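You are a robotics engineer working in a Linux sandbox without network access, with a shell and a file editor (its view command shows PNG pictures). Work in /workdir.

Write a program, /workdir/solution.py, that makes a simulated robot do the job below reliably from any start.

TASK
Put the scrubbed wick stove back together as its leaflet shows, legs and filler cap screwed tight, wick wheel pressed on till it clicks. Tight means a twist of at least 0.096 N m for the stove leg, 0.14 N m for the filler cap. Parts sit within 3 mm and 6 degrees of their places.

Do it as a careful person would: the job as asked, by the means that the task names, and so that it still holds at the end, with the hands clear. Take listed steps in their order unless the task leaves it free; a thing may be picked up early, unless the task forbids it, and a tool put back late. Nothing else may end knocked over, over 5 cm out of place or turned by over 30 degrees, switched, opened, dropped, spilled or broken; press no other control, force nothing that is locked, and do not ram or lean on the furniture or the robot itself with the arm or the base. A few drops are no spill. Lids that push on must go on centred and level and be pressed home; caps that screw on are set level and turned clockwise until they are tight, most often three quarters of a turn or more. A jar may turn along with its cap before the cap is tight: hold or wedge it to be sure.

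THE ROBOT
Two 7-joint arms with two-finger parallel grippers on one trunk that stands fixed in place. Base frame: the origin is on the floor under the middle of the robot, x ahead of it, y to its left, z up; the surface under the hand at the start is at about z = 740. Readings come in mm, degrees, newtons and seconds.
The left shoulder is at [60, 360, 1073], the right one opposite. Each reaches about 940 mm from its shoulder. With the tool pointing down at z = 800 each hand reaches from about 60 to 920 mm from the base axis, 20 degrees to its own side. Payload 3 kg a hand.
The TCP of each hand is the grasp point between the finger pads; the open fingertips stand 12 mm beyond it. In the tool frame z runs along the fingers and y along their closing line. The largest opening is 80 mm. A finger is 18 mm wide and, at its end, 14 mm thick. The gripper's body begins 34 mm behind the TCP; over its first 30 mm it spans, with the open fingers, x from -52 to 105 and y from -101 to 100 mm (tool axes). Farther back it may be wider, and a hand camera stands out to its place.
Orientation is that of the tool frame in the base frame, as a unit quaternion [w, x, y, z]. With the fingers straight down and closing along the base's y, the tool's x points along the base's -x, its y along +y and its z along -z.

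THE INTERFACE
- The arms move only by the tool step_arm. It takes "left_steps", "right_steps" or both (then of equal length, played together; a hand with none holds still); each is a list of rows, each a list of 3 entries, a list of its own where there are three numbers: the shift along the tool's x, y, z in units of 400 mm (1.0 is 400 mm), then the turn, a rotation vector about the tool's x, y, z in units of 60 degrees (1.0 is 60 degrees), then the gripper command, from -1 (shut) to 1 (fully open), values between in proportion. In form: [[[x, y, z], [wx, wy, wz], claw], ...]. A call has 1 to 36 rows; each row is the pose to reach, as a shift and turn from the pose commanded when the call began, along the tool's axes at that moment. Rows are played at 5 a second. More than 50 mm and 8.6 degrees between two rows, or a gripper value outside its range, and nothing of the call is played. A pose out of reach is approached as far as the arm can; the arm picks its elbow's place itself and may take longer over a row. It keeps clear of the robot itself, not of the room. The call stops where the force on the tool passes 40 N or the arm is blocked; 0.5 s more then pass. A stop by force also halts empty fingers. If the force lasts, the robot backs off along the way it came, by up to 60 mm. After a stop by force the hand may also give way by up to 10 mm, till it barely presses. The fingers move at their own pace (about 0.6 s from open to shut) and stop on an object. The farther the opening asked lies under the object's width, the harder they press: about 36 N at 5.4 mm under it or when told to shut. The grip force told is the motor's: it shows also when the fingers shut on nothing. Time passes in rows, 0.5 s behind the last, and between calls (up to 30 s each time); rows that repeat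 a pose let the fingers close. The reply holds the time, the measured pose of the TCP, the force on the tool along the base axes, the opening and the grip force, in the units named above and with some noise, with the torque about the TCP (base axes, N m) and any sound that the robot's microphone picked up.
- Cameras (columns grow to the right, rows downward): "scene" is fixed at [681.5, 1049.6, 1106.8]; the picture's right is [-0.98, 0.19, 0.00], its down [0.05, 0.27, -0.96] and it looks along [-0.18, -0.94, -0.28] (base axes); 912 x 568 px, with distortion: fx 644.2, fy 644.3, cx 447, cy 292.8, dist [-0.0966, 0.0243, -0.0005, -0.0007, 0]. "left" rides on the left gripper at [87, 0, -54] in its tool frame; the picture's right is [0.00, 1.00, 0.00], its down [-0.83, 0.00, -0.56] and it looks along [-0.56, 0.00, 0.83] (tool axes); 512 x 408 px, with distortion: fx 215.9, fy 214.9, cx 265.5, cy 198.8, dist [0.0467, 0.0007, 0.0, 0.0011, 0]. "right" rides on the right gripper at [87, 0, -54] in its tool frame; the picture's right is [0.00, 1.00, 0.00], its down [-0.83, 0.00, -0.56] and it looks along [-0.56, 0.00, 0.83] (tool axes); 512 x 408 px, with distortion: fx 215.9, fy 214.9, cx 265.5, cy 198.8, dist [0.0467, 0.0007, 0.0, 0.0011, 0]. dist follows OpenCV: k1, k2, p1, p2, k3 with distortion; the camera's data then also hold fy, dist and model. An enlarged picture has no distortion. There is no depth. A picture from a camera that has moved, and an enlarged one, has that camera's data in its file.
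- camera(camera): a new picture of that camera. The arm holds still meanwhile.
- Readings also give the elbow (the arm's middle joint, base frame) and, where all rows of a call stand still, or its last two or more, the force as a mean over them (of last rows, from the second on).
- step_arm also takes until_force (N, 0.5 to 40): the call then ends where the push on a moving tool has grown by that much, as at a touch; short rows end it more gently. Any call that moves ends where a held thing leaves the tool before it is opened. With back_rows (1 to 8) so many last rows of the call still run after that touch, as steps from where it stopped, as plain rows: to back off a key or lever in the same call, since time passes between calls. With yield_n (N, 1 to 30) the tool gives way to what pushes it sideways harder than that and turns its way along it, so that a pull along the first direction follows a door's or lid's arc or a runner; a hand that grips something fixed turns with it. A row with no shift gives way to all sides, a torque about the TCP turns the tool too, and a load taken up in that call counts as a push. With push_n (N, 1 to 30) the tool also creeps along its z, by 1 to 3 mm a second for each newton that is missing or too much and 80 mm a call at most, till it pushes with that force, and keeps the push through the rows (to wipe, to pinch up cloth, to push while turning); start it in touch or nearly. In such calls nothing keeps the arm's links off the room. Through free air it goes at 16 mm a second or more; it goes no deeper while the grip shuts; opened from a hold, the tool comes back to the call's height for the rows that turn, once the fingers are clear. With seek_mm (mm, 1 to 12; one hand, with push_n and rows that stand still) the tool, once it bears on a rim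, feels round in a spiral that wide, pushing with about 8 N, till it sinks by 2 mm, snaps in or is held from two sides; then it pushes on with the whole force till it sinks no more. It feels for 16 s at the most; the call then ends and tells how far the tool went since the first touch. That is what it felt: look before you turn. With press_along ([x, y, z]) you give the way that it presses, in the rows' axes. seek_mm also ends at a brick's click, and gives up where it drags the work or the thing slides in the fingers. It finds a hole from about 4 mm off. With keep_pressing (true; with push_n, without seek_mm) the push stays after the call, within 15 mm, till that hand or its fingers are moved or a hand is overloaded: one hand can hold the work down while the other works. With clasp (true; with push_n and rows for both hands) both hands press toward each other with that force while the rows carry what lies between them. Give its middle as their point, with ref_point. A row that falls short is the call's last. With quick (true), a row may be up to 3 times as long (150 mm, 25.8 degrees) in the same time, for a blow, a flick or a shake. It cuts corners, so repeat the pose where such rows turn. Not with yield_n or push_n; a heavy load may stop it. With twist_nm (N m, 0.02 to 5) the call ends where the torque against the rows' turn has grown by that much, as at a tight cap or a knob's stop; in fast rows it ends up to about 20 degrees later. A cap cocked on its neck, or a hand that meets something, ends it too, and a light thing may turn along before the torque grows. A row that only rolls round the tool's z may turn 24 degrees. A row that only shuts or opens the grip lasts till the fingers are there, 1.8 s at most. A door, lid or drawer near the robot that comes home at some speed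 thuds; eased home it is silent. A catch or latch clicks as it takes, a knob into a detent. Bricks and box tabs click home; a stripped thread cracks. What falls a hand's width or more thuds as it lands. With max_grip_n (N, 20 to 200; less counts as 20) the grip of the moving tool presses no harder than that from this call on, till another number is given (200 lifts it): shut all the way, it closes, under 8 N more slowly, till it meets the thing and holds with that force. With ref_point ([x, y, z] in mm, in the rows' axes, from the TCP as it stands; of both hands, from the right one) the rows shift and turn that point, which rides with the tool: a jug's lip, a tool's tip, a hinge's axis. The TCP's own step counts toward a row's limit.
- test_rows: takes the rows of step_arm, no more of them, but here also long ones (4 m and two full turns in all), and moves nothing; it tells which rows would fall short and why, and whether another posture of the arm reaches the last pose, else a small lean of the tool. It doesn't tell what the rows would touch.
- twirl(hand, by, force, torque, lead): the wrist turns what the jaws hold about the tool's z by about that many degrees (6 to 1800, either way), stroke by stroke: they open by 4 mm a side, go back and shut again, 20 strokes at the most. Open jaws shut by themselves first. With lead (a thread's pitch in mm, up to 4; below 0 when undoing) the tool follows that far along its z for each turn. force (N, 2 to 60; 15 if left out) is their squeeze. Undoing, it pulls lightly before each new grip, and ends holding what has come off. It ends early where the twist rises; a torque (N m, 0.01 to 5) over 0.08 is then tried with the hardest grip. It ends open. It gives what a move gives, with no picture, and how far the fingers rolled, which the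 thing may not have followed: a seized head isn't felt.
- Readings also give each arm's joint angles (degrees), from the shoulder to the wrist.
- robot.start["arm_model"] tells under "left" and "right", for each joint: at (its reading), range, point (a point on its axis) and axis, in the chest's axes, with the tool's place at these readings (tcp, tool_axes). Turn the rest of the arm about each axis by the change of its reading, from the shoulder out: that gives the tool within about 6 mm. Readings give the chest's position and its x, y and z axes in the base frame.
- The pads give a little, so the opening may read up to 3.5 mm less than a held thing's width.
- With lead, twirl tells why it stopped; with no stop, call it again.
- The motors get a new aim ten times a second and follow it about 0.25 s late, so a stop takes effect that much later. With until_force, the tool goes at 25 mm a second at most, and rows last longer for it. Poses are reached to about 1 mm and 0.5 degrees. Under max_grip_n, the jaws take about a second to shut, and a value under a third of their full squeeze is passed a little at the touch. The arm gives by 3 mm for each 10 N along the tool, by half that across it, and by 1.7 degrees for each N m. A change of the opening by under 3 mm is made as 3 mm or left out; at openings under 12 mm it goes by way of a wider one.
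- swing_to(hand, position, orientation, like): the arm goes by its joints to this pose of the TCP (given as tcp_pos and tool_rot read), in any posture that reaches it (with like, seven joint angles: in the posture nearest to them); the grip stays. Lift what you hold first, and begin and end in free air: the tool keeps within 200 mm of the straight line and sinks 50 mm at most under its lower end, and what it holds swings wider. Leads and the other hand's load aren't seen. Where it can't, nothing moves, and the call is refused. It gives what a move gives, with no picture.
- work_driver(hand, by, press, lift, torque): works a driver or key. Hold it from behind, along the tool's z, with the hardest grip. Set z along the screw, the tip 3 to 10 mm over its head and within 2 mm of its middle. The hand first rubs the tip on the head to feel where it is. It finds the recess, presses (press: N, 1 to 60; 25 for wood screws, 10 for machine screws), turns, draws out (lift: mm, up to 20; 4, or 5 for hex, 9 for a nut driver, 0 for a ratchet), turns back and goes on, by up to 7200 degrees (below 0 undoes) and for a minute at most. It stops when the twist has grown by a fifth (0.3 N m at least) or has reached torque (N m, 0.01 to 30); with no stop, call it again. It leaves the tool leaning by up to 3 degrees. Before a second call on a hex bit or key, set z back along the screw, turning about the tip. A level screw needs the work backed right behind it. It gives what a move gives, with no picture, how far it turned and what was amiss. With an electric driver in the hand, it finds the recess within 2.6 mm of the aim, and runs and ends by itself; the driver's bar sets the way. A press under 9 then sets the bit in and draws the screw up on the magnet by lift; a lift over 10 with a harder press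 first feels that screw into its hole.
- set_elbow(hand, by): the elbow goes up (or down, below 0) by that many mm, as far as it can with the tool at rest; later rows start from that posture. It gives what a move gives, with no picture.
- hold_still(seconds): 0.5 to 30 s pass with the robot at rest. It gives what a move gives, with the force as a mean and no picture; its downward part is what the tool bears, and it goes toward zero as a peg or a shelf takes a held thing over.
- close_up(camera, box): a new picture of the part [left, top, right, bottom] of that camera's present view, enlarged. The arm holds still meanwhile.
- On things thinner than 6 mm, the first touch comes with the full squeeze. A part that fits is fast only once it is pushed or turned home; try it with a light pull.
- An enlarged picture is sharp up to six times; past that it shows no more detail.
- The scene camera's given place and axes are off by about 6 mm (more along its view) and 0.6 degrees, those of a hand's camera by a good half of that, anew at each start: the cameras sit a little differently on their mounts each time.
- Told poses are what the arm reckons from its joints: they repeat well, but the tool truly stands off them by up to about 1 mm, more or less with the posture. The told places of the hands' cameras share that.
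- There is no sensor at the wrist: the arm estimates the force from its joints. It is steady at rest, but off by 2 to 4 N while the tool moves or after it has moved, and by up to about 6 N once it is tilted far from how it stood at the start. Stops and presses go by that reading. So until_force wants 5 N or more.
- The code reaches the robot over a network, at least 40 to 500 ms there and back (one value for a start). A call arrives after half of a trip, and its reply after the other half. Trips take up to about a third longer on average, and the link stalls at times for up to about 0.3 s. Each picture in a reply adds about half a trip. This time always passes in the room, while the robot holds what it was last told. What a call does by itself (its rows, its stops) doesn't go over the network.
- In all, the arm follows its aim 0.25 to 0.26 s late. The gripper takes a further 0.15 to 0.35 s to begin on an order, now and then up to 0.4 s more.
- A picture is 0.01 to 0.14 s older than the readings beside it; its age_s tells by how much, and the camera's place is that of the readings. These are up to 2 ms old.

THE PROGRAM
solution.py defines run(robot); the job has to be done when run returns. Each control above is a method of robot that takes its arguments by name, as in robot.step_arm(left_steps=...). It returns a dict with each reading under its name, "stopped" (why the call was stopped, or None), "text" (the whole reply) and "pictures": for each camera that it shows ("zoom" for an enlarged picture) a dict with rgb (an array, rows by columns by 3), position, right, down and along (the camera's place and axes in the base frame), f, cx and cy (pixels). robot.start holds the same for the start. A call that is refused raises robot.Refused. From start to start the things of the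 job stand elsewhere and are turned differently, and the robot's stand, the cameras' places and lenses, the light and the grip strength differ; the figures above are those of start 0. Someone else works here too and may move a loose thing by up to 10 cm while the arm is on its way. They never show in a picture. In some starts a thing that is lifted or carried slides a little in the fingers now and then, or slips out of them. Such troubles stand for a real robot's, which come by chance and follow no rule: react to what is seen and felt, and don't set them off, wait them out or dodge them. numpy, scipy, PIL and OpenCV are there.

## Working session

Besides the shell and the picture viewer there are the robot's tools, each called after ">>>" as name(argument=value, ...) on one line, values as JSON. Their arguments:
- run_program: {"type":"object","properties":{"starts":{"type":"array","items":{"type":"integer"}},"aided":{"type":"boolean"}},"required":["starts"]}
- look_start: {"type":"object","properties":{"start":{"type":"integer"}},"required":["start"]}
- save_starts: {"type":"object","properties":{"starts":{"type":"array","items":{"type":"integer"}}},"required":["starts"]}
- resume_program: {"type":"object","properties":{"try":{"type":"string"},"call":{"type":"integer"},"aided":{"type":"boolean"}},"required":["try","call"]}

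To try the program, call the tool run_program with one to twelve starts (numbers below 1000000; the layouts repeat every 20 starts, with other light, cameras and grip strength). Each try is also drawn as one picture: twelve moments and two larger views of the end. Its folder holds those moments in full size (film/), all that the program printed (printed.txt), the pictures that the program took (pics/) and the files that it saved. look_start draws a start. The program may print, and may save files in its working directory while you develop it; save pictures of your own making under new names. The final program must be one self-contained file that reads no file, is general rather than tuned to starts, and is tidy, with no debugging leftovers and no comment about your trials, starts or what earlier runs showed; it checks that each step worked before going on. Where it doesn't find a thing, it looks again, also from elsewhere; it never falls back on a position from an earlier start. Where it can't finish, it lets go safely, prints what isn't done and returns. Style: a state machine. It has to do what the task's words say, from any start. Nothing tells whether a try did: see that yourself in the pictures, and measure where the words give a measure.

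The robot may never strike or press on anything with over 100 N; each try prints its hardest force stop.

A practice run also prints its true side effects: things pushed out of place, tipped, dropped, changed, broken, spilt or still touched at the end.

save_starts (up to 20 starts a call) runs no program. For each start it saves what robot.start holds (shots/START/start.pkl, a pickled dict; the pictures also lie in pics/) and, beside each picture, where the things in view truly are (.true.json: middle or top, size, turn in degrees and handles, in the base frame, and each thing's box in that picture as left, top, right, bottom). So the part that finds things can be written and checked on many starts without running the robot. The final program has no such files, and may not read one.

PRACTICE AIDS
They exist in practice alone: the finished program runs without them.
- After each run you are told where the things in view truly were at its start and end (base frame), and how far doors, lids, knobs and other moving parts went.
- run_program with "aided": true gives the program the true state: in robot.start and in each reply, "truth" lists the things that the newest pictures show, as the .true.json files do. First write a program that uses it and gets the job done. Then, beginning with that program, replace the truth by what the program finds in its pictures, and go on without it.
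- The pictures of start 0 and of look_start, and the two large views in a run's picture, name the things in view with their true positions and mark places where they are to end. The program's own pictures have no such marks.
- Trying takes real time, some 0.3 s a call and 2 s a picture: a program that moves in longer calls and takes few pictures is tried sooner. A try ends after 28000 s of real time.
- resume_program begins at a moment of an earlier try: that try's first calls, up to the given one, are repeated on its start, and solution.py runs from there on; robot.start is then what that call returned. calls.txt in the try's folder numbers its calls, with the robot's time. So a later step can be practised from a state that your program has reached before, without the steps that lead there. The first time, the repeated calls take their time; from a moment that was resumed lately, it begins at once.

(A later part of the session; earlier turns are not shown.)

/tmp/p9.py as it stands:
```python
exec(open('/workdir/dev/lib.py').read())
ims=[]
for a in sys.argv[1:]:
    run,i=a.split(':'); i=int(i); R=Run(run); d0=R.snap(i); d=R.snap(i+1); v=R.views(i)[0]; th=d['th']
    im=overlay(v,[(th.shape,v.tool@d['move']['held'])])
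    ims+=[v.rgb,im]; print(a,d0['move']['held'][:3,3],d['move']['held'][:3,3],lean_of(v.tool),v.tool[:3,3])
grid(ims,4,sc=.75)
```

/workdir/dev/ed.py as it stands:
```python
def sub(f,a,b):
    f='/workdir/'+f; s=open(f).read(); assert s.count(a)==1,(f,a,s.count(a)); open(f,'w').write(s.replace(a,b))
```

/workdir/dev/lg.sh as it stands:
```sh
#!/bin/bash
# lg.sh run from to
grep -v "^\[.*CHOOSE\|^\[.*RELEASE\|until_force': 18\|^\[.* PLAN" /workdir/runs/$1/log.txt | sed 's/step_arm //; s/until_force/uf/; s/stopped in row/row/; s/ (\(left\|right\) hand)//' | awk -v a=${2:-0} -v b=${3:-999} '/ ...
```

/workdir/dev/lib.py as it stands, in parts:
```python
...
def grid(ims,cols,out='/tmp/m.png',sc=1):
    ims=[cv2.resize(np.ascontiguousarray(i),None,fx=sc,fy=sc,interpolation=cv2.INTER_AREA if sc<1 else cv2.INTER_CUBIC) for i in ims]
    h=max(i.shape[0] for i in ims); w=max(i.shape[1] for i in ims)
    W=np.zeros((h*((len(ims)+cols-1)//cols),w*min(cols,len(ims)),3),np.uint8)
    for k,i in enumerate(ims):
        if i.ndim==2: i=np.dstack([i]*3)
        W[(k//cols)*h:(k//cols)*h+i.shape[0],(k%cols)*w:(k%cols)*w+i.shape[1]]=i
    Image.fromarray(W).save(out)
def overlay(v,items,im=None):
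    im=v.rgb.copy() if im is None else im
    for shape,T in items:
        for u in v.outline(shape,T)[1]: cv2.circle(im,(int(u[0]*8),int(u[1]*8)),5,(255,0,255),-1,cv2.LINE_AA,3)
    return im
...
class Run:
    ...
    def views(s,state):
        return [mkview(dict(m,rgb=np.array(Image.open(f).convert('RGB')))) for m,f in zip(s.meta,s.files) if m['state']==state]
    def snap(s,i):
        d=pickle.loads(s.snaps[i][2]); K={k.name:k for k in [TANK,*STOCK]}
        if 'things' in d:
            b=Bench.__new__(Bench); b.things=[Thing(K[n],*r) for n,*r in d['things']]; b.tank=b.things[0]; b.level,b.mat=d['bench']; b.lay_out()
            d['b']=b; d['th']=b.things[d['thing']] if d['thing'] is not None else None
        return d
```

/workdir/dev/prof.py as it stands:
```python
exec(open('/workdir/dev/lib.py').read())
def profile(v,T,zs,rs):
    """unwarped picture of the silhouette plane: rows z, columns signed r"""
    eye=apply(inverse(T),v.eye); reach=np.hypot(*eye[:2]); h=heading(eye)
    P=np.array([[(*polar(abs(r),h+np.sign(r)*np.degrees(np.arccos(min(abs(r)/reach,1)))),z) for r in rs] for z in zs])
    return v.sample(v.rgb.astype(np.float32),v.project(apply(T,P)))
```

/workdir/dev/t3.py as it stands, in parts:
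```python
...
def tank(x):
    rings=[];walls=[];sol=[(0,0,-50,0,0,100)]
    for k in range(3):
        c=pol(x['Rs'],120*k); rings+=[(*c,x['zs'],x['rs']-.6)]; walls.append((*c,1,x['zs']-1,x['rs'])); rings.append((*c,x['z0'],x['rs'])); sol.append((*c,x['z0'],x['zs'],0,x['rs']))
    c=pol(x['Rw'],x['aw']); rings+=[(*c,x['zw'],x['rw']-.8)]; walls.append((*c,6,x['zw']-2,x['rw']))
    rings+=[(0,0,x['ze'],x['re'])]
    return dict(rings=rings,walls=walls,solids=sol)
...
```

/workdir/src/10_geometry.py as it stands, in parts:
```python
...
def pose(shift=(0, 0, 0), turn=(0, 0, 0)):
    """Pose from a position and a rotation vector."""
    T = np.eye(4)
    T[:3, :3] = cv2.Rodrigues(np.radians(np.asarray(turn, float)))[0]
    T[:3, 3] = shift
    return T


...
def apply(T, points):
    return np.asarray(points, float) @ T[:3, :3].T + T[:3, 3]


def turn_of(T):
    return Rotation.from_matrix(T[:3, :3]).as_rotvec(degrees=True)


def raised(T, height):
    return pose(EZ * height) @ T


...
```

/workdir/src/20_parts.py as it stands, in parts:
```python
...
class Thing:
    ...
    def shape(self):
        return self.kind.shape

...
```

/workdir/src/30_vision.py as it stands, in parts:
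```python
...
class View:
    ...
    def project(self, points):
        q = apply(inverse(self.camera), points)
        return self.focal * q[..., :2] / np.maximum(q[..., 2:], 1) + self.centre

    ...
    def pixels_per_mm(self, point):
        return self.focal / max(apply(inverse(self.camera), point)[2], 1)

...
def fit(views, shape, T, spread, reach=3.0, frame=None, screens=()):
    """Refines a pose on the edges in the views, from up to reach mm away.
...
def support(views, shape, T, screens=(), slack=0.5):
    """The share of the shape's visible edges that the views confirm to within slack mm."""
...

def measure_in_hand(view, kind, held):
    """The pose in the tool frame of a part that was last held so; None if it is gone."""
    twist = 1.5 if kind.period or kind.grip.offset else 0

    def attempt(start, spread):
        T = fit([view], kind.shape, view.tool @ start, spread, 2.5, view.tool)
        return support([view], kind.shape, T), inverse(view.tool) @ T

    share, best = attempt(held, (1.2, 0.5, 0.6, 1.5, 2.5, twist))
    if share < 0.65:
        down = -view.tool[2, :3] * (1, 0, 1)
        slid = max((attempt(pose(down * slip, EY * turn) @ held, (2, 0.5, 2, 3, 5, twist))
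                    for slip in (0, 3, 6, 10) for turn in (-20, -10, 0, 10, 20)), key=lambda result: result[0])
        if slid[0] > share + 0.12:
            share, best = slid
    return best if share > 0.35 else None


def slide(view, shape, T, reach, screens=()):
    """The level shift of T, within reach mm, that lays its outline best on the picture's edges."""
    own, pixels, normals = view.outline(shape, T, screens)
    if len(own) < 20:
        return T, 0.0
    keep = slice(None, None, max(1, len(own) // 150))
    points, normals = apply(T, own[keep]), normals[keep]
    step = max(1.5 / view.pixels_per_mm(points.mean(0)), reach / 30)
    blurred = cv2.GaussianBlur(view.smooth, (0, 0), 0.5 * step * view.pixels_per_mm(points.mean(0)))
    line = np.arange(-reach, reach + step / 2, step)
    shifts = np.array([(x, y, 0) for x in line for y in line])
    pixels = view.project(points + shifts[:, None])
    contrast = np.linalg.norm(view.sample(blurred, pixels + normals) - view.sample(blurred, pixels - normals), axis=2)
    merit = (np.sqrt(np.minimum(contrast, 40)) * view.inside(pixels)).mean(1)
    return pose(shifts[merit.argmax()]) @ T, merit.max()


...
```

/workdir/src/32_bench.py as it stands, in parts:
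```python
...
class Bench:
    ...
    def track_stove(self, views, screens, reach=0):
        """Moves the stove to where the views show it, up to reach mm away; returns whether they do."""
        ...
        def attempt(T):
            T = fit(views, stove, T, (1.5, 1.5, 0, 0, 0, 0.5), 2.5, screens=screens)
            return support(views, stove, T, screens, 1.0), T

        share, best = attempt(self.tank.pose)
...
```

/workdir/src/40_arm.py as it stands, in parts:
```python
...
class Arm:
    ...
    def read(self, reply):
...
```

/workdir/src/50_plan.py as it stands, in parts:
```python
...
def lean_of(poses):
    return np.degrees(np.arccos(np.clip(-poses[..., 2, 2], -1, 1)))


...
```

```bash
cd /workdir && W=220 dev/lg.sh 017_start8 56 72; python /tmp/p9.py 017_start8:59 017_start8:60 017_start5:14 018_start101:124
```

```text
[56] #277 t855 r1549 PICK jacket
    last look [-0.02  0.59 -0.  ] width 2.7 joints [-117.  -48.  128.   99.   45.   56.    1.]
[57] #285 t876 r1568 CARRY jacket
    #286 {} p[683.2, -142.3, 986.5] F[0.8, 1.3, 0.9] w0.0 row 5: the held thing left the tool
  !!!! row 5: the held thing left the tool; the commanded pose is now the measured one
[58] #286 t878 r1572 RECOVER jacket
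[59] #286 t878 r1572 CARRY jacket
    #289 in hand: shift [33.36  0.54 -0.22] turn [-0.29 20.26  0.11] support 0.37
[60] #289 t887 r1583 SEAT jacket
    #292 in hand: shift [19.68  0.5   2.08] turn [-0.24  9.87  0.2 ] support 0.52
    #294 {'uf': 7} p[637.2, -190.0, 860.8] F[-0.8, 1.1, -1.6] w0.0 the right wrist leant on something, up to 11 N
    left 0.2 side [ 0.55 -0.68] F [-0.8  1.1 -1.6]
    #295 {} p[637.4, -190.1, 861.0] F[-1.0, 1.1, -1.3] w15.0 the right wrist leant on something, up to 16 N
    #296 {'uf': 12} p[637.2, -189.3, 890.0] F[0.2, 1.1, -1.7] w15.0 the right wrist leant on something, up to 16 N
[62] #296 t898 r1607 LOCATE jacket
  !!!! the jacket is not where it was
[63] #300 t907 r1615 RECOVER jacket
    #302 {'uf': 25} p[627.7, -255.5, 999.1] F[-1.3, 1.9, -0.3] w79.8 
[64] #302 t913 r1620 SURVEY 
    stove True [ 0.14 -1.08] yaw -0.34 support 0.71
    stove True [-0.02  0.12] yaw -0.49 support 0.69
    p plate [633, 266, 756] 0 l0.66; jacket [678, -117, 797] 0 l0.65; t stand [701, -437, 764] 0 l0.90; preader [375, -495, 759] 18 l0.87; ler cap [475, -378, 761] 0 l0.92; trainer [512, -509, 750] 0 l0.93; k wheel [477,
[66] #360 t1029 r1841 LOCATE jacket
    at [ 677.5  -116.69  798.04] by [-0.    0.47  1.02] tilt 0.0 like 0.82 31s
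    right cost 2.4 yaw 38>40 lean 0>0 home True -> PICK
[68] #367 t1071 r1875 PICK jacket
    last look [ 0.01  0.09 -0.  ] width 3.6 joints [-30.  60.  62.  92. -58.  65.   8.]
[69] #375 t1091 r1896 CARRY jacket
    #378 in hand: shift [ 1.16 -0.84  0.04] turn [ 0.52  0.03 -0.67] support 0.88
    stove True [0.15 0.33] yaw -0.60 support 0.74
[70] #378 t1096 r1905 SEAT jacket
    #381 in hand: shift [-0.07 -0.1   0.74] turn [0.21 0.14 0.19] support 0.97
    stove True [-0.36  0.23] yaw -0.43 support 0.73
    #383 {'uf': 7} p[541.2, -100.1, 922.8] F[-2.3, -0.3, -2.0] w3.6 
    left -0.4 side [0.77 0.24] F [-2.3 -0.3 -2. ]
[72] #385 t1114 r1929 VERIFY jacket
    stove True [0.4  0.15] yaw -0.78 support 0.67
    sits [ 0.31 -0.42 75.91] tilt 0.2 support 0.93
017_start8:59 [  0.4  -57.3   95.62] [ 33.76 -56.76  95.4 ] 0.24526374448148167 [ 639.2 -190.7  859.8]
017_start8:60 [ 33.76 -56.76  95.4 ] [ 53.45 -56.27  97.47] 20.848478169586837 [ 638.1 -190.7  855. ]
017_start5:14 [ -0.05  -0.   125.95] [  8.51   1.01 124.74] 0.20931390272085731 [558.9 -33.7 964.2]
018_start101:124 [-0.81 46.59 73.55] [-0.85 45.37 82.4 ] 0.5548165904605461 [ 413.4 -128.6  919.4]
```

View /tmp/m.png

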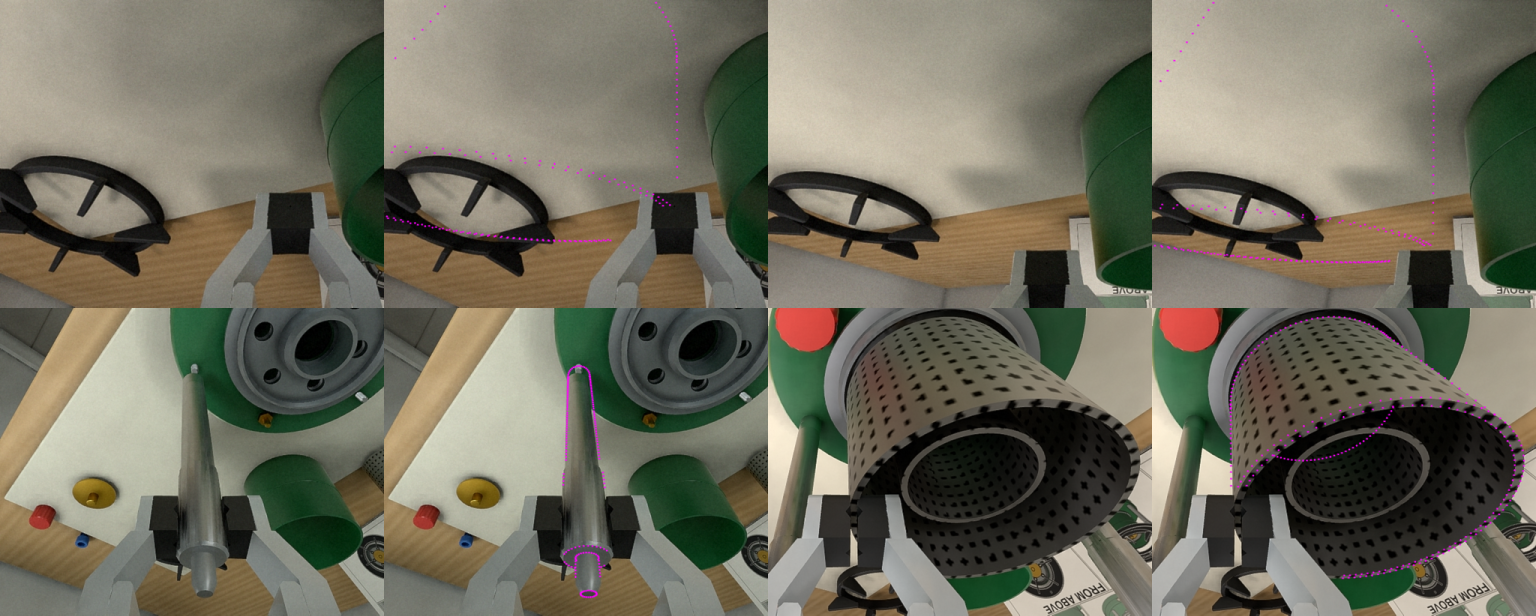

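```bash
cd /workdir && cp -r src /tmp/src_018 && python - <<'E'
exec(open('dev/ed.py').read())
s=open('src/30_vision.py').read()
a=s.index('def measure_in_hand'); b=s.index('def slide(')
s=s[:a]+'''def measure_in_hand(view, kind, held, grasp):
    """The pose in the tool frame of a part that was last held so; None if it is gone.

    It may have slid downward, as the hand stands now or as it stood at the grasp.
    """
    twist = 1.5 if kind.period or kind.grip.offset else 0

    def attempt(start):
        T = fit([view], kind.shape, view.tool @ start, (1.0, 0.5, 0.8, 1.5, 1.5, twist), 2.5, view.tool)
        return support([view], kind.shape, T), inverse(view.tool) @ T

    share, best = attempt(held)
    if share < 0.8:
        slides = [pose(-T[2, :3] * (1, 0, 1) * slip) for T in (view.tool, grasp) for slip in (3, 6, 9, 12)]
        slid = max((attempt(T @ held) for T in slides), key=lambda result: result[0])
        if slid[0] > share + 0.12:
            share, best = slid
    return best if share > 0.35 else None


'''+s[b:]
open('src/30_vision.py','w').write(s)
sub('src/32_bench.py','''            T = fit(views, stove, T, (1.5, 1.5, 0, 0, 0, 0.5), 2.5, screens=screens)
            return support(views, stove, T, screens, 1.0), T
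''','''            T = fit(views, stove, T, (1.5, 1.5, 1, 0, 0, 0.5), 2.5, screens=screens)
            return support(views, stove, T, screens, 1.0), raised(T, self.level - T[2, 3])
''')
E
cat > /tmp/e1.py <<'E'
exec(open('/workdir/dev/lib.py').read())
for run in sys.argv[1:]:
    R=Run(run)
    for i,(n,name,_) in enumerate(R.snaps[:-1]):
        if name not in('CARRY','SEAT'): continue
        vs=R.views(i)
        if not vs: continue
        d0=R.snap(i); d=R.snap(i+1); v=vs[0]; th=d0['th']; h0=d0['move']['held']; h1=d['move']['held']
        r=measure_in_hand(v,th.kind,h0,d0['move']['grasp'])
        if r is None: print(run,i,name,th.kind.name,'NONE'); continue
        b=d0['b']; before=b.tank.pose; t=''
        if d0['move']['homeward']:
            th.pose=v.tool@r; ok=b.track_stove([v],[th]); ds=(b.tank.pose-d['b'].tank.pose)[:2,3]
            if abs(ds).max()>.7 or not ok: t=f'stove {ok} new {(b.tank.pose-before)[:2,3]} old {(d["b"].tank.pose-before)[:2,3]} lean {lean_of(v.tool):.0f}'
        if abs(r-h1)[:3,3].max()>.9 or t: print(run,i,name,th.kind.name,'new',(r-h0)[:3,3],turn_of(r@inverse(h0)),'%.2f'%support([v],th.shape,v.tool@r),'old',(h1-h0)[:3,3],t)
E
python /tmp/e1.py 018_start10{0,1,3} 017_start{3,5} > /tmp/o1 & python /tmp/e1.py 018_start10{5,7,8} 017_start8 >/tmp/o2; wait; cat /tmp/o1 /tmp/o2
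```

```text
018_start100 64 CARRY wick holder new [-0.04  0.11  0.05] [-0.26 -0.27  0.  ] 0.89 old [-0.05  0.11  0.03] stove True new [ 0.29 -0.13] old [-0.48 -0.34] lean 1
018_start100 65 SEAT wick holder new [ 0.05  0.01 -0.05] [-0.09  0.   -0.  ] 0.94 old [ 0.04  0.   -0.05] stove True new [0.91 0.3 ] old [0.15 0.07] lean 0
018_start100 123 CARRY wide sleeve new [0.4  0.64 1.77] [-0.11  0.37  0.1 ] 0.98 old [0.67 0.57 0.31] 
018_start100 131 CARRY jacket new [0.95 0.69 1.17] [-0.24  0.1   0.54] 0.92 old [ 1.38  1.06 -0.13] 
018_start100 132 SEAT jacket new [-0.38 -0.12  1.25] [ 0.25 -0.59  0.46] 0.95 old [ 0.02  0.28 -0.06] 
018_start101 14 CARRY wick wheel new [-2.59  0.07  1.72] [-0.1  -0.72 -0.  ] 0.97 old [-0.49  0.08  0.17] 
018_start101 24 SEAT filler cap new [-0.48  0.06  0.28] [-0.13 -0.12 -0.  ] 0.98 old [-0.46  0.05  0.27] stove True new [0.55 0.49] old [-0.38  0.14] lean 1
018_start101 72 CARRY wick holder new [-3.43  0.09  4.69] [-0.16  0.41 -0.  ] 0.98 old [-2.1   0.08  3.52] 
018_start101 106 CARRY leg new [ 0.2  -0.36  0.52] [0.04 0.11 0.  ] 0.94 old [ 0.22 -0.35  0.47] stove True new [-0.5   0.11] old [-0.76  1.07] lean 0
018_start101 107 SEAT leg new [ 0.02 -0.03  0.08] [-0.    0.08  0.  ] 0.95 old [ 0.02 -0.03  0.08] stove True new [ 0.23 -1.03] old [-0.03  0.02] lean 0
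018_start101 147 CARRY top plate new [ 0.14 -0.01  0.7 ] [-0.19  0.05  0.01] 0.94 old [ 0.18 -0.02  0.66] stove True new [0.57 0.19] old [1.72 1.01] lean 0
018_start101 148 SEAT top plate new [-0.09 -0.01  0.12] [ 0.02 -0.07 -0.03] 0.96 old [-0.08 -0.01  0.11] stove True new [-0.78 -0.57] old [0.02 0.  ] lean 0
018_start101 149 CARRY top plate new [ 0.31 -0.16  0.08] [ 0.63  0.22 -0.07] 0.58 old [-0.21  0.1   2.53] 
018_start101 178 CARRY pot stand new [ 0.74  0.01 -0.11] [-0.22 -1.34 -0.56] 0.45 old [ 0.43 -0.09  0.1 ] stove True new [0.4  0.47] old [ 0.28 -0.5 ] lean 0
018_start103 15 SEAT wick wheel new [-0.06 -0.06  0.09] [ 0.02 -0.05 -0.  ] 0.64 old [-1.91  0.2   5.16] 
018_start103 87 CARRY wick holder new [1.27 0.12 0.7 ] [-0.13  0.66  0.  ] 0.66 old [ 1.18  0.23 -0.43] 
018_start103 123 CARRY wick holder new [0.06 0.1  0.21] [-0.07  0.21 -0.  ] 0.67 old [ 4.66  0.2  -5.78] 
017_start3 7 SEAT wick trough new [-0.03 -0.01  0.  ] [ 0.01 -0.03  0.02] 0.93 old [-0.03 -0.01  0.  ] stove True new [-0.35  1.1 ] old [0. 0.] lean 0
017_start3 14 CARRY leg new [ 2.12  0.04 -0.17] [-0.07  0.96 -0.  ] 0.92 old [ 1.13  0.98 -0.05] 
017_start3 15 SEAT leg new [ 1.12 -1.04 -0.04] [ 0.44  0.5  -0.  ] 0.94 old [0.6  0.04 0.05] 
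017_start3 23 CARRY leg new [0.56 0.36 0.48] [ 0.1  0.3 -0. ] 0.96 old [-0.24 -0.76  0.33] 
017_start3 24 SEAT leg new [0.85 0.93 0.14] [-0.29  0.51 -0.  ] 0.88 old [-0.24  1.26  0.11] 
017_start3 32 CARRY leg new [1.27 0.03 0.46] [ 0.04  0.56 -0.  ] 0.94 old [ 0.23 -0.83  0.36] 
017_start3 33 SEAT leg new [1.05 0.87 0.18] [-0.36  0.57  0.  ] 0.92 old [ 0.68 -0.2   0.11] 
017_start5 14 CARRY leg new [ 2.85 -0.31 -0.88] [ 0.02  1.16 -0.  ] 0.97 old [ 8.55  1.01 -1.21] stove True new [0.77 1.77] old [0. 0.] lean 0
017_start5 15 SEAT leg new [-3.   -1.27  0.02] [ 0.5 -1.3 -0. ] 0.96 old [ 0.26  0.34 -0.13] stove True new [1.09 0.63] old [0.39 0.24] lean 4
017_start5 23 CARRY leg new [ 0.25  0.51 -0.86] [ 0.1  -0.05 -0.  ] 0.98 old [-0.94 -0.33 -0.32] stove True new [-0.25  0.28] old [ 0.13 -0.58] lean 0
017_start5 24 SEAT leg new [ 1.44  0.72 -0.51] [-0.16  0.34 -0.  ] 0.99 old [ 0.6 -0.2 -0.2] stove True new [-0.18  0.39] old [ 0.14 -0.38] lean 1
017_start5 32 CARRY leg new [ 2.37  0.16 -0.79] [0.24 0.94 0.  ] 0.94 old [ 1.38 -1.03 -0.42] 
017_start5 33 SEAT leg new [ 0.98  1.13 -0.37] [-0.42  0.26  0.  ] 0.93 old [-0.25  1.87 -0.15] 
018_start105 14 CARRY wick wheel new [-0.72 -0.12  0.76] [ 0.12 -1.03 -0.  ] 0.96 old [-0.6  -0.11  0.67] stove True new [0.2  0.82] old [ 1.64 -1.03] lean 45
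018_start105 32 CARRY wick holder new [-0.13 -0.27  0.19] [ 0.33 -0.35 -0.  ] 0.89 old [-0.12 -0.28  0.13] stove True new [ 0.71 -0.09] old [1.1  0.75] lean 0
018_start105 40 CARRY wick holder new [-0.17  0.49  0.23] [-0.85 -0.53 -0.  ] 0.96 old [-0.1   0.49  0.12] stove True new [-0.13 -0.14] old [0.63 0.05] lean 0
018_start105 41 SEAT wick holder new [0.04 0.   0.06] [ 0.05 -0.02 -0.  ] 0.92 old [0.06 0.   0.03] stove True new [-0.5  -0.04] old [0.35 0.13] lean 2
018_start105 65 SEAT wick holder new [-0.09  0.07  0.03] [-0.13 -0.17  0.  ] 0.93 old [-0.1   0.06  0.03] stove True new [ 0.35 -0.2 ] old [-0.59  0.26] lean 29
018_start107 75 CARRY wick holder new [-0.15  0.57  0.24] [-0.68  0.2   0.  ] 0.76 old [ 0.44  0.53 -0.27] stove True new [ 0.69 -0.5 ] old [ 1.02 -1.35] lean 45
018_start107 150 CARRY top plate new [0.02 0.12 3.77] [-0.65 -0.94  0.5 ] 0.81 old [0.69 0.02 2.5 ] 
018_start108 14 CARRY wick wheel new [-2.18 -0.85  2.01] [ 0.96  0.07 -0.  ] 1.00 old [ 0.76 -0.45  0.15] 
018_start108 32 CARRY wick holder new [0.03 0.29 0.42] [-0.4   0.17  0.  ] 0.83 old [0.33 0.28 0.2 ] stove True new [-0.75 -0.9 ] old [-2.64 -1.13] lean 45
018_start108 33 SEAT wick holder new [-0.44  0.02  0.29] [ 0.04 -0.14 -0.  ] 0.74 old [ 8.74  0.48 -7.87] stove True new [0.8  0.05] old [-1.12 -0.54] lean 45
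017_start8 6 CARRY wick trough new [-0.3   0.17  0.06] [0.08 0.02 0.11] 0.94 old [-0.3   0.17  0.06] stove True new [0.3  0.56] old [ 0.4 -0.3] lean 0
017_start8 15 SEAT leg new [ 0.66 -0.73  0.21] [0.34 0.47 0.  ] 0.98 old [-0.37 -1.53  0.18] 
017_start8 23 CARRY leg new [ 0.2  -0.75  0.33] [ 0.45  0.15 -0.  ] 0.95 old [-0.49  0.5   0.18] 
017_start8 24 SEAT leg new [ 0.79 -1.24  0.21] [0.54 0.48 0.  ] 0.92 old [-0.6  -0.72  0.16] 
017_start8 32 CARRY leg new [ 1.48 -0.36  0.27] [0.06 0.69 0.  ] 0.87 old [0.48 0.54 0.06] 
017_start8 33 SEAT leg new [ 1.2  -0.79  0.26] [0.28 0.61 0.  ] 0.94 old [0.61 0.27 0.16] 
017_start8 59 CARRY jacket NONE
017_start8 60 SEAT jacket new [ 4.31  0.4  11.34] [-0.25  0.09 -0.03] 0.40 old [19.68  0.5   2.08] 
```

```bash
cd /workdir && W=200 dev/lg.sh 018_start101 11 19; echo; W=200 dev/lg.sh 018_start108 11 19; W=200 dev/lg.sh 018_start101 69 76; cat > /tmp/p10.py <<'E'
exec(open('/workdir/dev/lib.py').read())
ims=[]
for a in sys.argv[1:]:
    run,i=a.split(':'); i=int(i); R=Run(run); d0=R.snap(i); d=R.snap(i+1); v=R.views(i)[0]; th=d['th']
    h0=d0['move']['held']; r=measure_in_hand(v,th.kind,h0,d0['move']['grasp'])
    c=v.project(apply(v.tool@h0,th.shape.middle)).astype(int); w=int(v.pixels_per_mm(apply(v.tool@h0,th.shape.middle))*max(th.shape.radius,th.shape.height/2)*1.6)
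    def crop(im): return cv2.resize(im[max(c[1]-w,0):c[1]+w,max(c[0]-w,0):c[0]+w],(400,400),interpolation=cv2.INTER_CUBIC)
    ims+=[crop(v.rgb)]+[crop(overlay(v,[(th.shape,v.tool@h)])) for h in (h0,d['move']['held'],r)]
grid(ims,4,sc=.85)
E
python /tmp/p10.py 018_start101:14 018_start108:14 018_start103:15
```

```text
[11] #100 t215 r399 LOCATE wick wheel
    at [443.67 179.97 759.61] by [0.27 0.72 1.76] tilt 0.0 like 0.90 8s
    left cost 8.3 yaw -80>-140 lean 30>30 home True -> PICK
[13] #105 t224 r409 PICK wick wheel
    last look [-0.69  1.35 -0.  ] width 24.7 joints [ 34.  21.  -3. 136. -29.  48. -24.]
[14] #113 t247 r427 CARRY wick wheel
    #116 in hand: shift [-0.49  0.08  0.17] turn [-0.07 -0.26 -0.  ] support 0.83
    stove True [ 0.6  -0.08] yaw 0.05 support 0.98
[15] #116 t257 r441 SEAT wick wheel
    #119 in hand: shift [-0.04 -0.01  0.32] turn [0.   0.15 0.  ] support 0.70
    stove True [0.25 0.07] yaw -0.00 support 0.98
    #121 {'uf': 7} p[498.5, -177.1, 827.8] F[0.4, -0.2, 1.5] w24.7 
    left -1.2 side [ 0.21 -0.11] F [ 0.4 -0.2  1.5]
[16] #121 t265 r454 FASTEN wick wheel
    #122 {'uf': 30} p[497.8, -177.4, 821.3] F[1.0, 0.7, 0.9] w24.7 heard: snap | row 22: touch
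    left -7.7 side [-0.02 -1.13] F [ 1.2 -0.5  0.4]
[18] #124 t275 r492 VERIFY wick wheel
    stove True [-0.65 -0.47] yaw 0.20 support 0.86
    sits [ 41.84 -72.64  55.49] tilt 0.0 support 0.96 CHOOSE

[11] #98 t187 r379 LOCATE wick wheel
    at [479.22 396.26 751.42] by [-0.13 -0.55  2.53] tilt 23.4 like 0.84 7s
    #103 test_rows left hand would fall short: row 10, 11, 12, 13, 14, 15, 31, 32 (row 10: joint 2, 7 at its end (1 is at the shoulder); short by 1.0 mm and 15.0 degrees
    left cost 12.7 yaw -77>-80 lean 23>0 home True -> PICK
[13] #104 t193 r389 PICK wick wheel
    last look [-0.73  1.37 -0.  ] width 25.0 joints [  20.   21.  -28.  143.   63.   38. -140.]
[14] #112 t212 r404 CARRY wick wheel
    #115 in hand: shift [ 0.76 -0.45  0.15] turn [ 0.44  3.41 -0.  ] support 0.84
    stove True [ 0.29 -0.81] yaw -0.05 support 0.99
[15] #115 t223 r418 SEAT wick wheel
    #118 in hand: shift [ 0.01 -0.25  0.22] turn [ 0.29  1.11 -0.  ] support 0.95
    stove True [-0.26 -0.05] yaw 0.11 support 1.00
    #120 {'uf': 7} p[547.7, -130.1, 830.3] F[-1.6, 1.6, 5.7] w24.3 
    left -0.1 side [-0.28 -0.11] F [-1.6  1.6  5.7]
[16] #120 t229 r431 FASTEN wick wheel
    #121 {'uf': 30} p[548.1, -131.2, 824.3] F[-0.3, 1.6, 4.8] w24.4 heard: snap | row 22: touch
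    left -7.2 side [ 0.72 -2.56] F [ 0.8 -0.6  4.5]
[18] #123 t238 r465 VERIFY wick wheel
    stove True [ 0.19 -0.33] yaw 0.05 support 0.89
    sits [ 41.83 -72.74  55.32] tilt 0.0 support 0.92 CHOOSE
    #129 set_elbow {'hand': 'left', 'by': 7.82} p[452.6, 367.3, 1279.5] F[0.1, 0.8, 1.8] w37.4 
[69] #312 t802 r1168 LOCATE wick holder
    #316 set_elbow {'hand': 'left', 'by': 10.8} p[400.9, 431.8, 942.0] F[0.3, -1.0, -0.7] w79.9 
    at [383.52 343.83 759.76] by [0.81 0.69 0.41] tilt 0.0 like 0.95 8s
    left cost 8.3 yaw 51>0 lean 30>30 home True -> PICK
[71] #318 t812 r1178 PICK wick holder
    last look [-0.68 -0.33 -0.  ] width 10.8 joints [-21.  11.  16. 154.  29.  41.  20.]
[72] #326 t837 r1196 CARRY wick holder
    #328 set_elbow {'hand': 'left', 'by': 15.8} p[422.7, -87.3, 955.2] F[1.5, 0.1, 1.0] w10.8 
    #330 in hand: shift [-2.1   0.08  3.52] turn [-0.2   0.01 -0.  ] support 0.95
    stove True [-0.19  0.13] yaw 0.34 support 0.94
[73] #330 t848 r1212 SEAT wick holder
    #333 in hand: shift [-0.09  0.01  0.15] turn [-0.07  0.13 -0.  ] support 0.98
    stove True [ 0.03 -0.02] yaw 0.24 support 0.92
    #335 {'uf': 7} p[422.3, -86.6, 846.1] F[1.3, -0.5, 0.6] w10.8 
    left 0.4 side [ 0.54 -0.08] F [ 1.3 -0.5  0.6]
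[75] #337 t862 r1229 VERIFY wick holder
    stove True [ 0.43 -0.14] yaw 0.26 support 0.93
    sits [-31.82  18.7   51.03] tilt 0.0 support 0.93 CHOOSE
```

View /tmp/m.png

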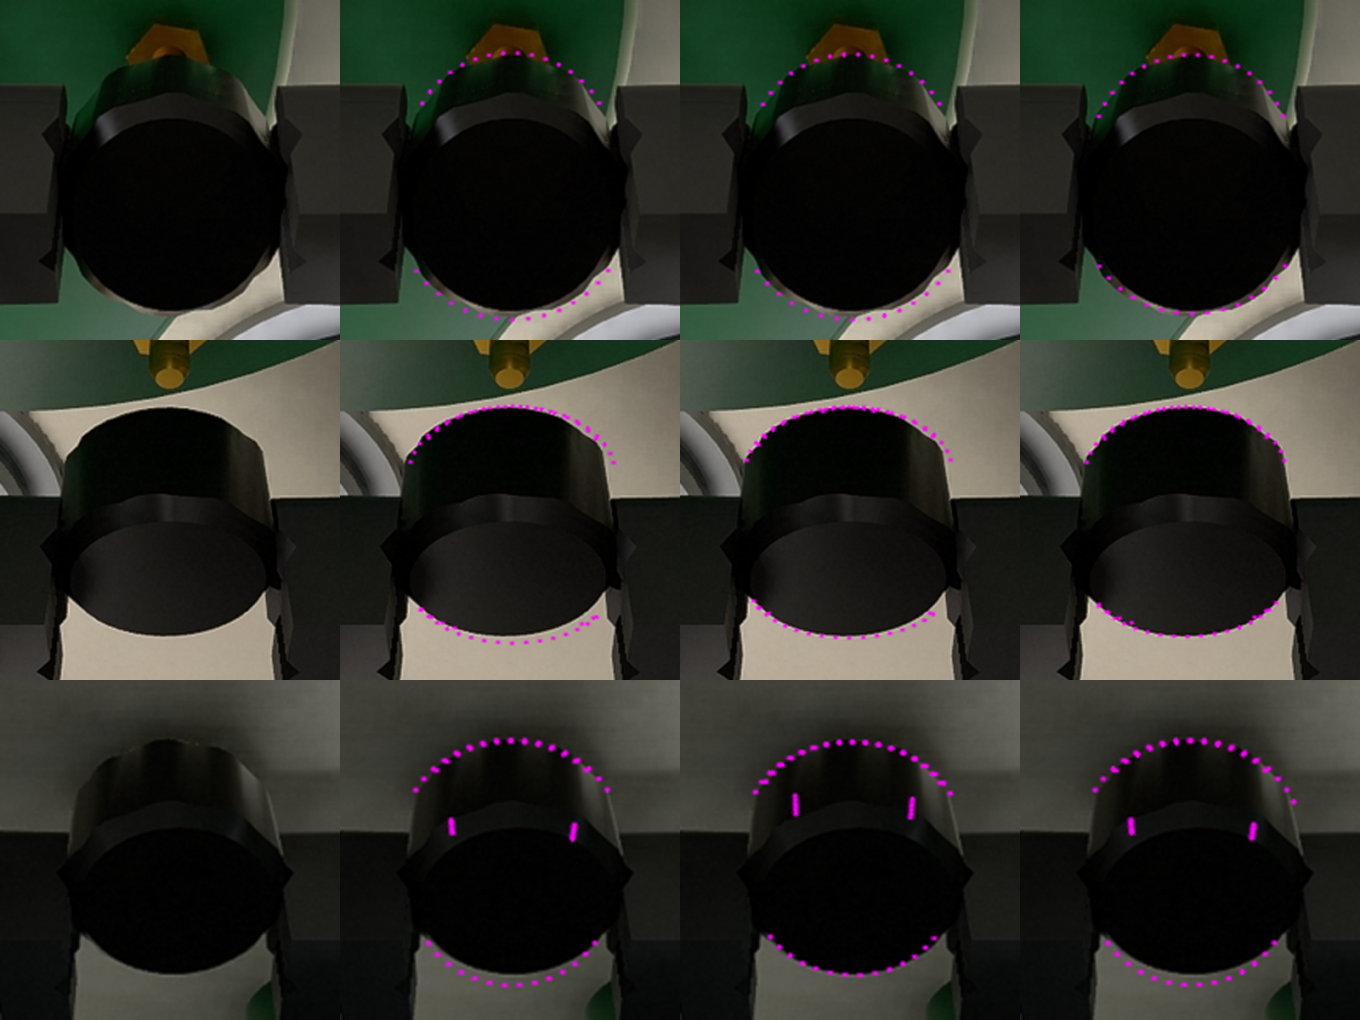

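```bash
cd /workdir && cat > /tmp/p11.py <<'E'
exec(open('/workdir/dev/lib.py').read())
ims=[]
for a in sys.argv[1:]:
    run,i=a.split(':'); i=int(i); R=Run(run); d=R.snap(i+1); th=d['th']
    for v in R.views(i)[:2]:
        c=v.project(th.middle).astype(int); w=int(v.pixels_per_mm(th.middle)*max(th.shape.radius,th.shape.height/2)*2)
        def crop(im): return cv2.resize(im[max(c[1]-w,0):c[1]+w,max(c[0]-w,0):c[0]+w],(400,400),interpolation=cv2.INTER_CUBIC)
        g=((v.rgb/255.)**.55*255).astype(np.uint8)
        ims+=[crop(g),crop(overlay(v,[(th.shape,th.pose)],g.copy()))]
grid(ims,4,sc=.85)
E
python /tmp/p11.py 018_start103:11 018_start100:11 018_start105:11 018_start108:11
```

```text
(no output)
```

View /tmp/m.png

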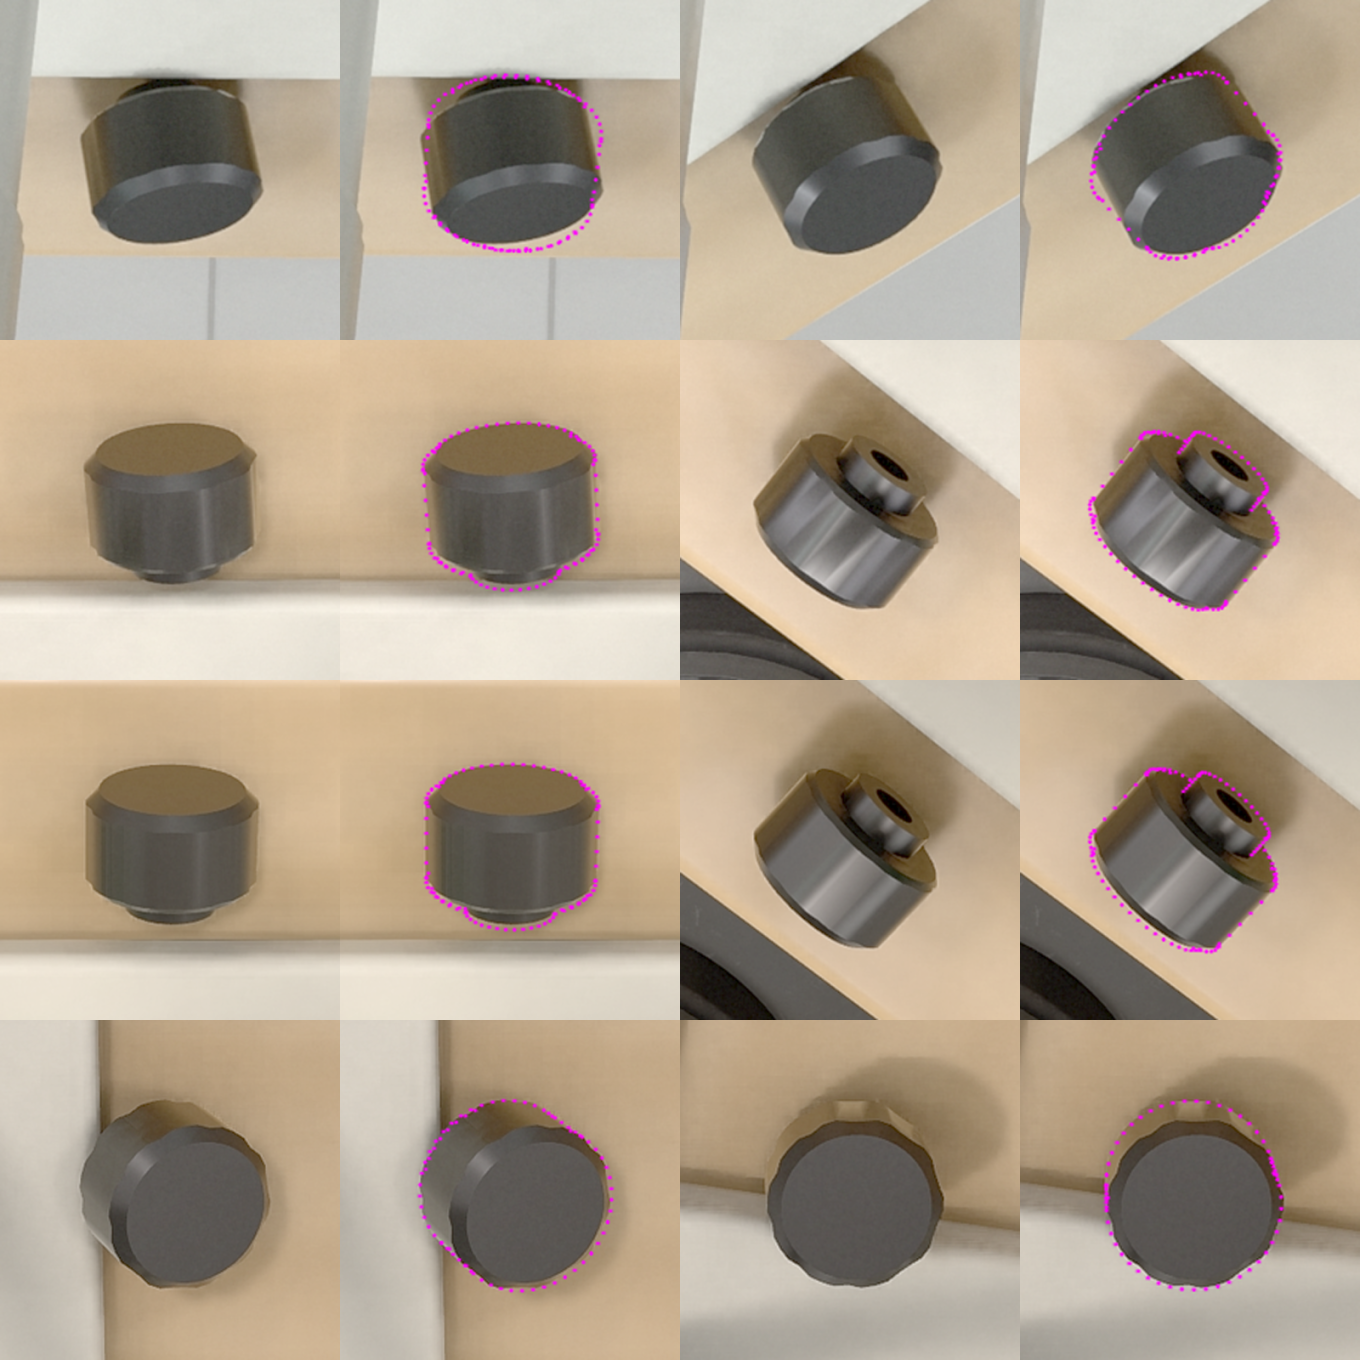

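```bash
cd /workdir && cat dev/tune.py dev/tsearch.py; grep -c . runs/01[5-8]*/log.txt; grep -h -A3 "LOCATE wick wheel" runs/01[5-8]*/log.txt | grep "at \["
```

```text
exec(open('/workdir/dev/prof.py').read())
def cases(runs,name,states=('LOCATE','CARRY','SEAT','VERIFY')):
    out=[]
    for run in runs:
        R=Run(run)
        for i,(n,st,blob) in enumerate(R.snaps[:-1]):
            if st not in states or R.snaps[i+1][1]=='RECOVER': continue
            vs=R.views(i)
            if not vs: continue
            d=R.snap(i+1); th=d['th']
            if th is None or th.kind.name!=name: continue
            R0=d['b'].tank.pose[:3,:3]
            if abs(R0@R0.T-np.eye(3)).max()>1e-4: continue
            if st in('CARRY','SEAT'): out.append((run,i,st,vs[:1],vs[0].tool@d['move']['held'],[],d))
            else:
                if st=='VERIFY':
                    for v in vs: d['b'].anchor(v,[th])
                out.append((run,i,st,vs,th.pose,d['b'].others(th),d))
    return out
def residuals(kind,cs):
    acc={}
    for run,i,st,vs,T,scr,d in cs:
        yaw=1 if kind.period else 0
        if len(vs)==1: T=fit(vs,kind.shape,T,(1.2,.5,.6,1.5,2.5,yaw),1.5,vs[0].tool)
        else: T=fit(vs,kind.shape,T,(2,2,1.5,2,2,yaw),1.5,screens=scr)
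        for v in vs:
            s=v.pixels_per_mm(apply(T,kind.shape.middle)); m=match_edges(v,kind.shape,T,max(3,1.3*s),scr)
            if not len(m[0]): continue
            miss,w,pts,slope=edge_equations(v,T,m,max(1,.4*s)); own=m[0]; sl=slope@T[:3,:3]
            r=np.hypot(own[:,0],own[:,1]); jr=(sl[:,:2]*own[:,:2]).sum(1)/r
            for k in range(len(own)):
                key=next((('ring',z,rr) for x,y,z,rr in kind.shape.rings+[(0,0,*b) for b in kind.shape.bevels] if x==0==y and abs(z-own[k,2])+abs(rr-r[k])<1e-4),None) or next((('wall',z0,rr) for z0,z1,rr in kind.shape.walls if z0-.01<=own[k,2]<=z1+.01 and abs(rr-r[k])<1e-4),('other',0,0))
                acc.setdefault(key,[]).append((jr[k]/s,sl[k,2]/s,miss[k]/s,w[k],abs(miss[k])<max(1.3,.5*s) and m[4][k]>4))
    for key,a in sorted(acc.items()):
        a=np.array(a); J=a[:,:2]; H=(J.T*a[:,3])@J+np.eye(2)*.5; x=-np.linalg.solve(H,(J.T*a[:,3])@a[:,2])
        print(key,'n',len(a),'dr %.2f dz %.2f'%tuple(x),'good %.2f'%a[:,4].mean())
RUNS=sorted(os.path.basename(p) for p in glob.glob('/workdir/runs/01[67]*'))
if __name__=='__main__' and len(sys.argv)>1:
    for name in sys.argv[1:]:
        kind=[k for k in STOCK if k.name==name][0]; cs=cases(RUNS,name); print('==',name,len(cs)); residuals(kind,cs)
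exec(open('/workdir/dev/lib.py').read())
NAMES={'brass wick holder':HOLDER,'wick trough':TROUGH,'narrow flame sleeve':NARROW_SLEEVE,'wide flame sleeve':WIDE_SLEEVE,'chimney jacket':JACKET,'flame spreader':SPREADER,'stove top plate':PLATE,'pot stand':STAND,'fuel strainer':STRAINER,'stove leg':LEG}
def survey_of(s):
    if not isinstance(s,str):
        D=load(s); return D['surveyleft']+D['surveyright'],D['tankright'],s
    R=Run(s); V=R.views(1)[:14]
    for own in (V[:7],V[7:]):
        w=white_of(own)
        for v in own: v.white=w
    return V,R.snap(1)['simple']['tank'],int(s.split('start')[1])
if __name__=='__main__':
  for s in eval(sys.argv[1]):
    views,tank,n=survey_of(s); t00=time.time()
    b=Bench(tank,views); print(s,'mat',(b.mat-tank[:2,3]).round(0).tolist())
    tr=truth(n)
    for kind,n in STOCK.items():
        t0=time.time(); f=search(views,kind,b,b.things,b.spots(np.clip(kind.shape.radius/6,2.5,4.5)),n); b.things+=f[:n]
        errs=[]
        for t in tr:
            if NAMES[t['name']] is kind and f:
                g=min(f[:n],key=lambda g:np.linalg.norm(g.middle-t['centre'])); errs.append((round(float(np.linalg.norm(g.middle-t['centre'])),1),round(g.tilt),t['tilt']))
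        bad=[e for e in errs if e[0]>3.5 or abs(e[1]-e[2])>7]
        if kind is not SOCKET and (bad or len(f)<n or f[n-1].likeness<.58 or (len(f)>n and f[n].likeness>f[n-1].likeness-.15)):
            print(f'  {kind.name:16s} {time.time()-t0:.1f}s',np.array([g.likeness for g in f[:n+1]]),bad,f[:n][-1].middle.round() if f else '')
    print('  wheel',[(t.middle.round(),round(t.tilt),round(t.likeness,2)) for t in b.things if t.kind is WHEEL],'%.0fs'%(time.time()-t00))
    pickle.dump([(t.kind.name,t.pose,t.likeness) for t in b.things[1:]],open(f'/tmp/all{s}.pkl','wb'))
runs/015_start0/log.txt:26
runs/015_start4/log.txt:29
runs/016_start0/log.txt:418
runs/016_start4/log.txt:270
runs/017_start0/log.txt:97
runs/017_start3/log.txt:243
runs/017_start5/log.txt:125
runs/017_start8/log.txt:214
runs/018_start100/log.txt:427
runs/018_start101/log.txt:516
runs/018_start103/log.txt:475
runs/018_start105/log.txt:462
runs/018_start107/log.txt:464
runs/018_start108/log.txt:272
    at [423.04 249.53 751.39] by [ 0.49 -0.44 -0.03] tilt 86.9 like 0.71 8s
    at [477.96 290.62 751.47] by [ 0.66 -0.49  0.26] tilt 20.1 like 0.71 8s
    at [424.03 249.58 753.12] by [0.98 0.05 0.88] tilt 88.5 like 0.84 9s
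    at [443.67 179.97 759.61] by [0.27 0.72 1.76] tilt 0.0 like 0.90 8s
    at [325.29 278.1  752.79] by [0.03 0.96 0.55] tilt 91.6 like 0.75 11s
    at [ 511.05 -254.32  759.62] by [ 1.05 -0.32 -3.45] tilt 0.0 like 0.96 8s
    at [470.79 173.35 753.15] by [-0.2  -0.41  0.62] tilt 89.5 like 0.84 7s
    at [378.73 261.6  751.13] by [-0.3  -0.73  2.24] tilt 18.9 like 0.76 10s
    at [479.22 396.26 751.42] by [-0.13 -0.55  2.53] tilt 23.4 like 0.84 7s
```

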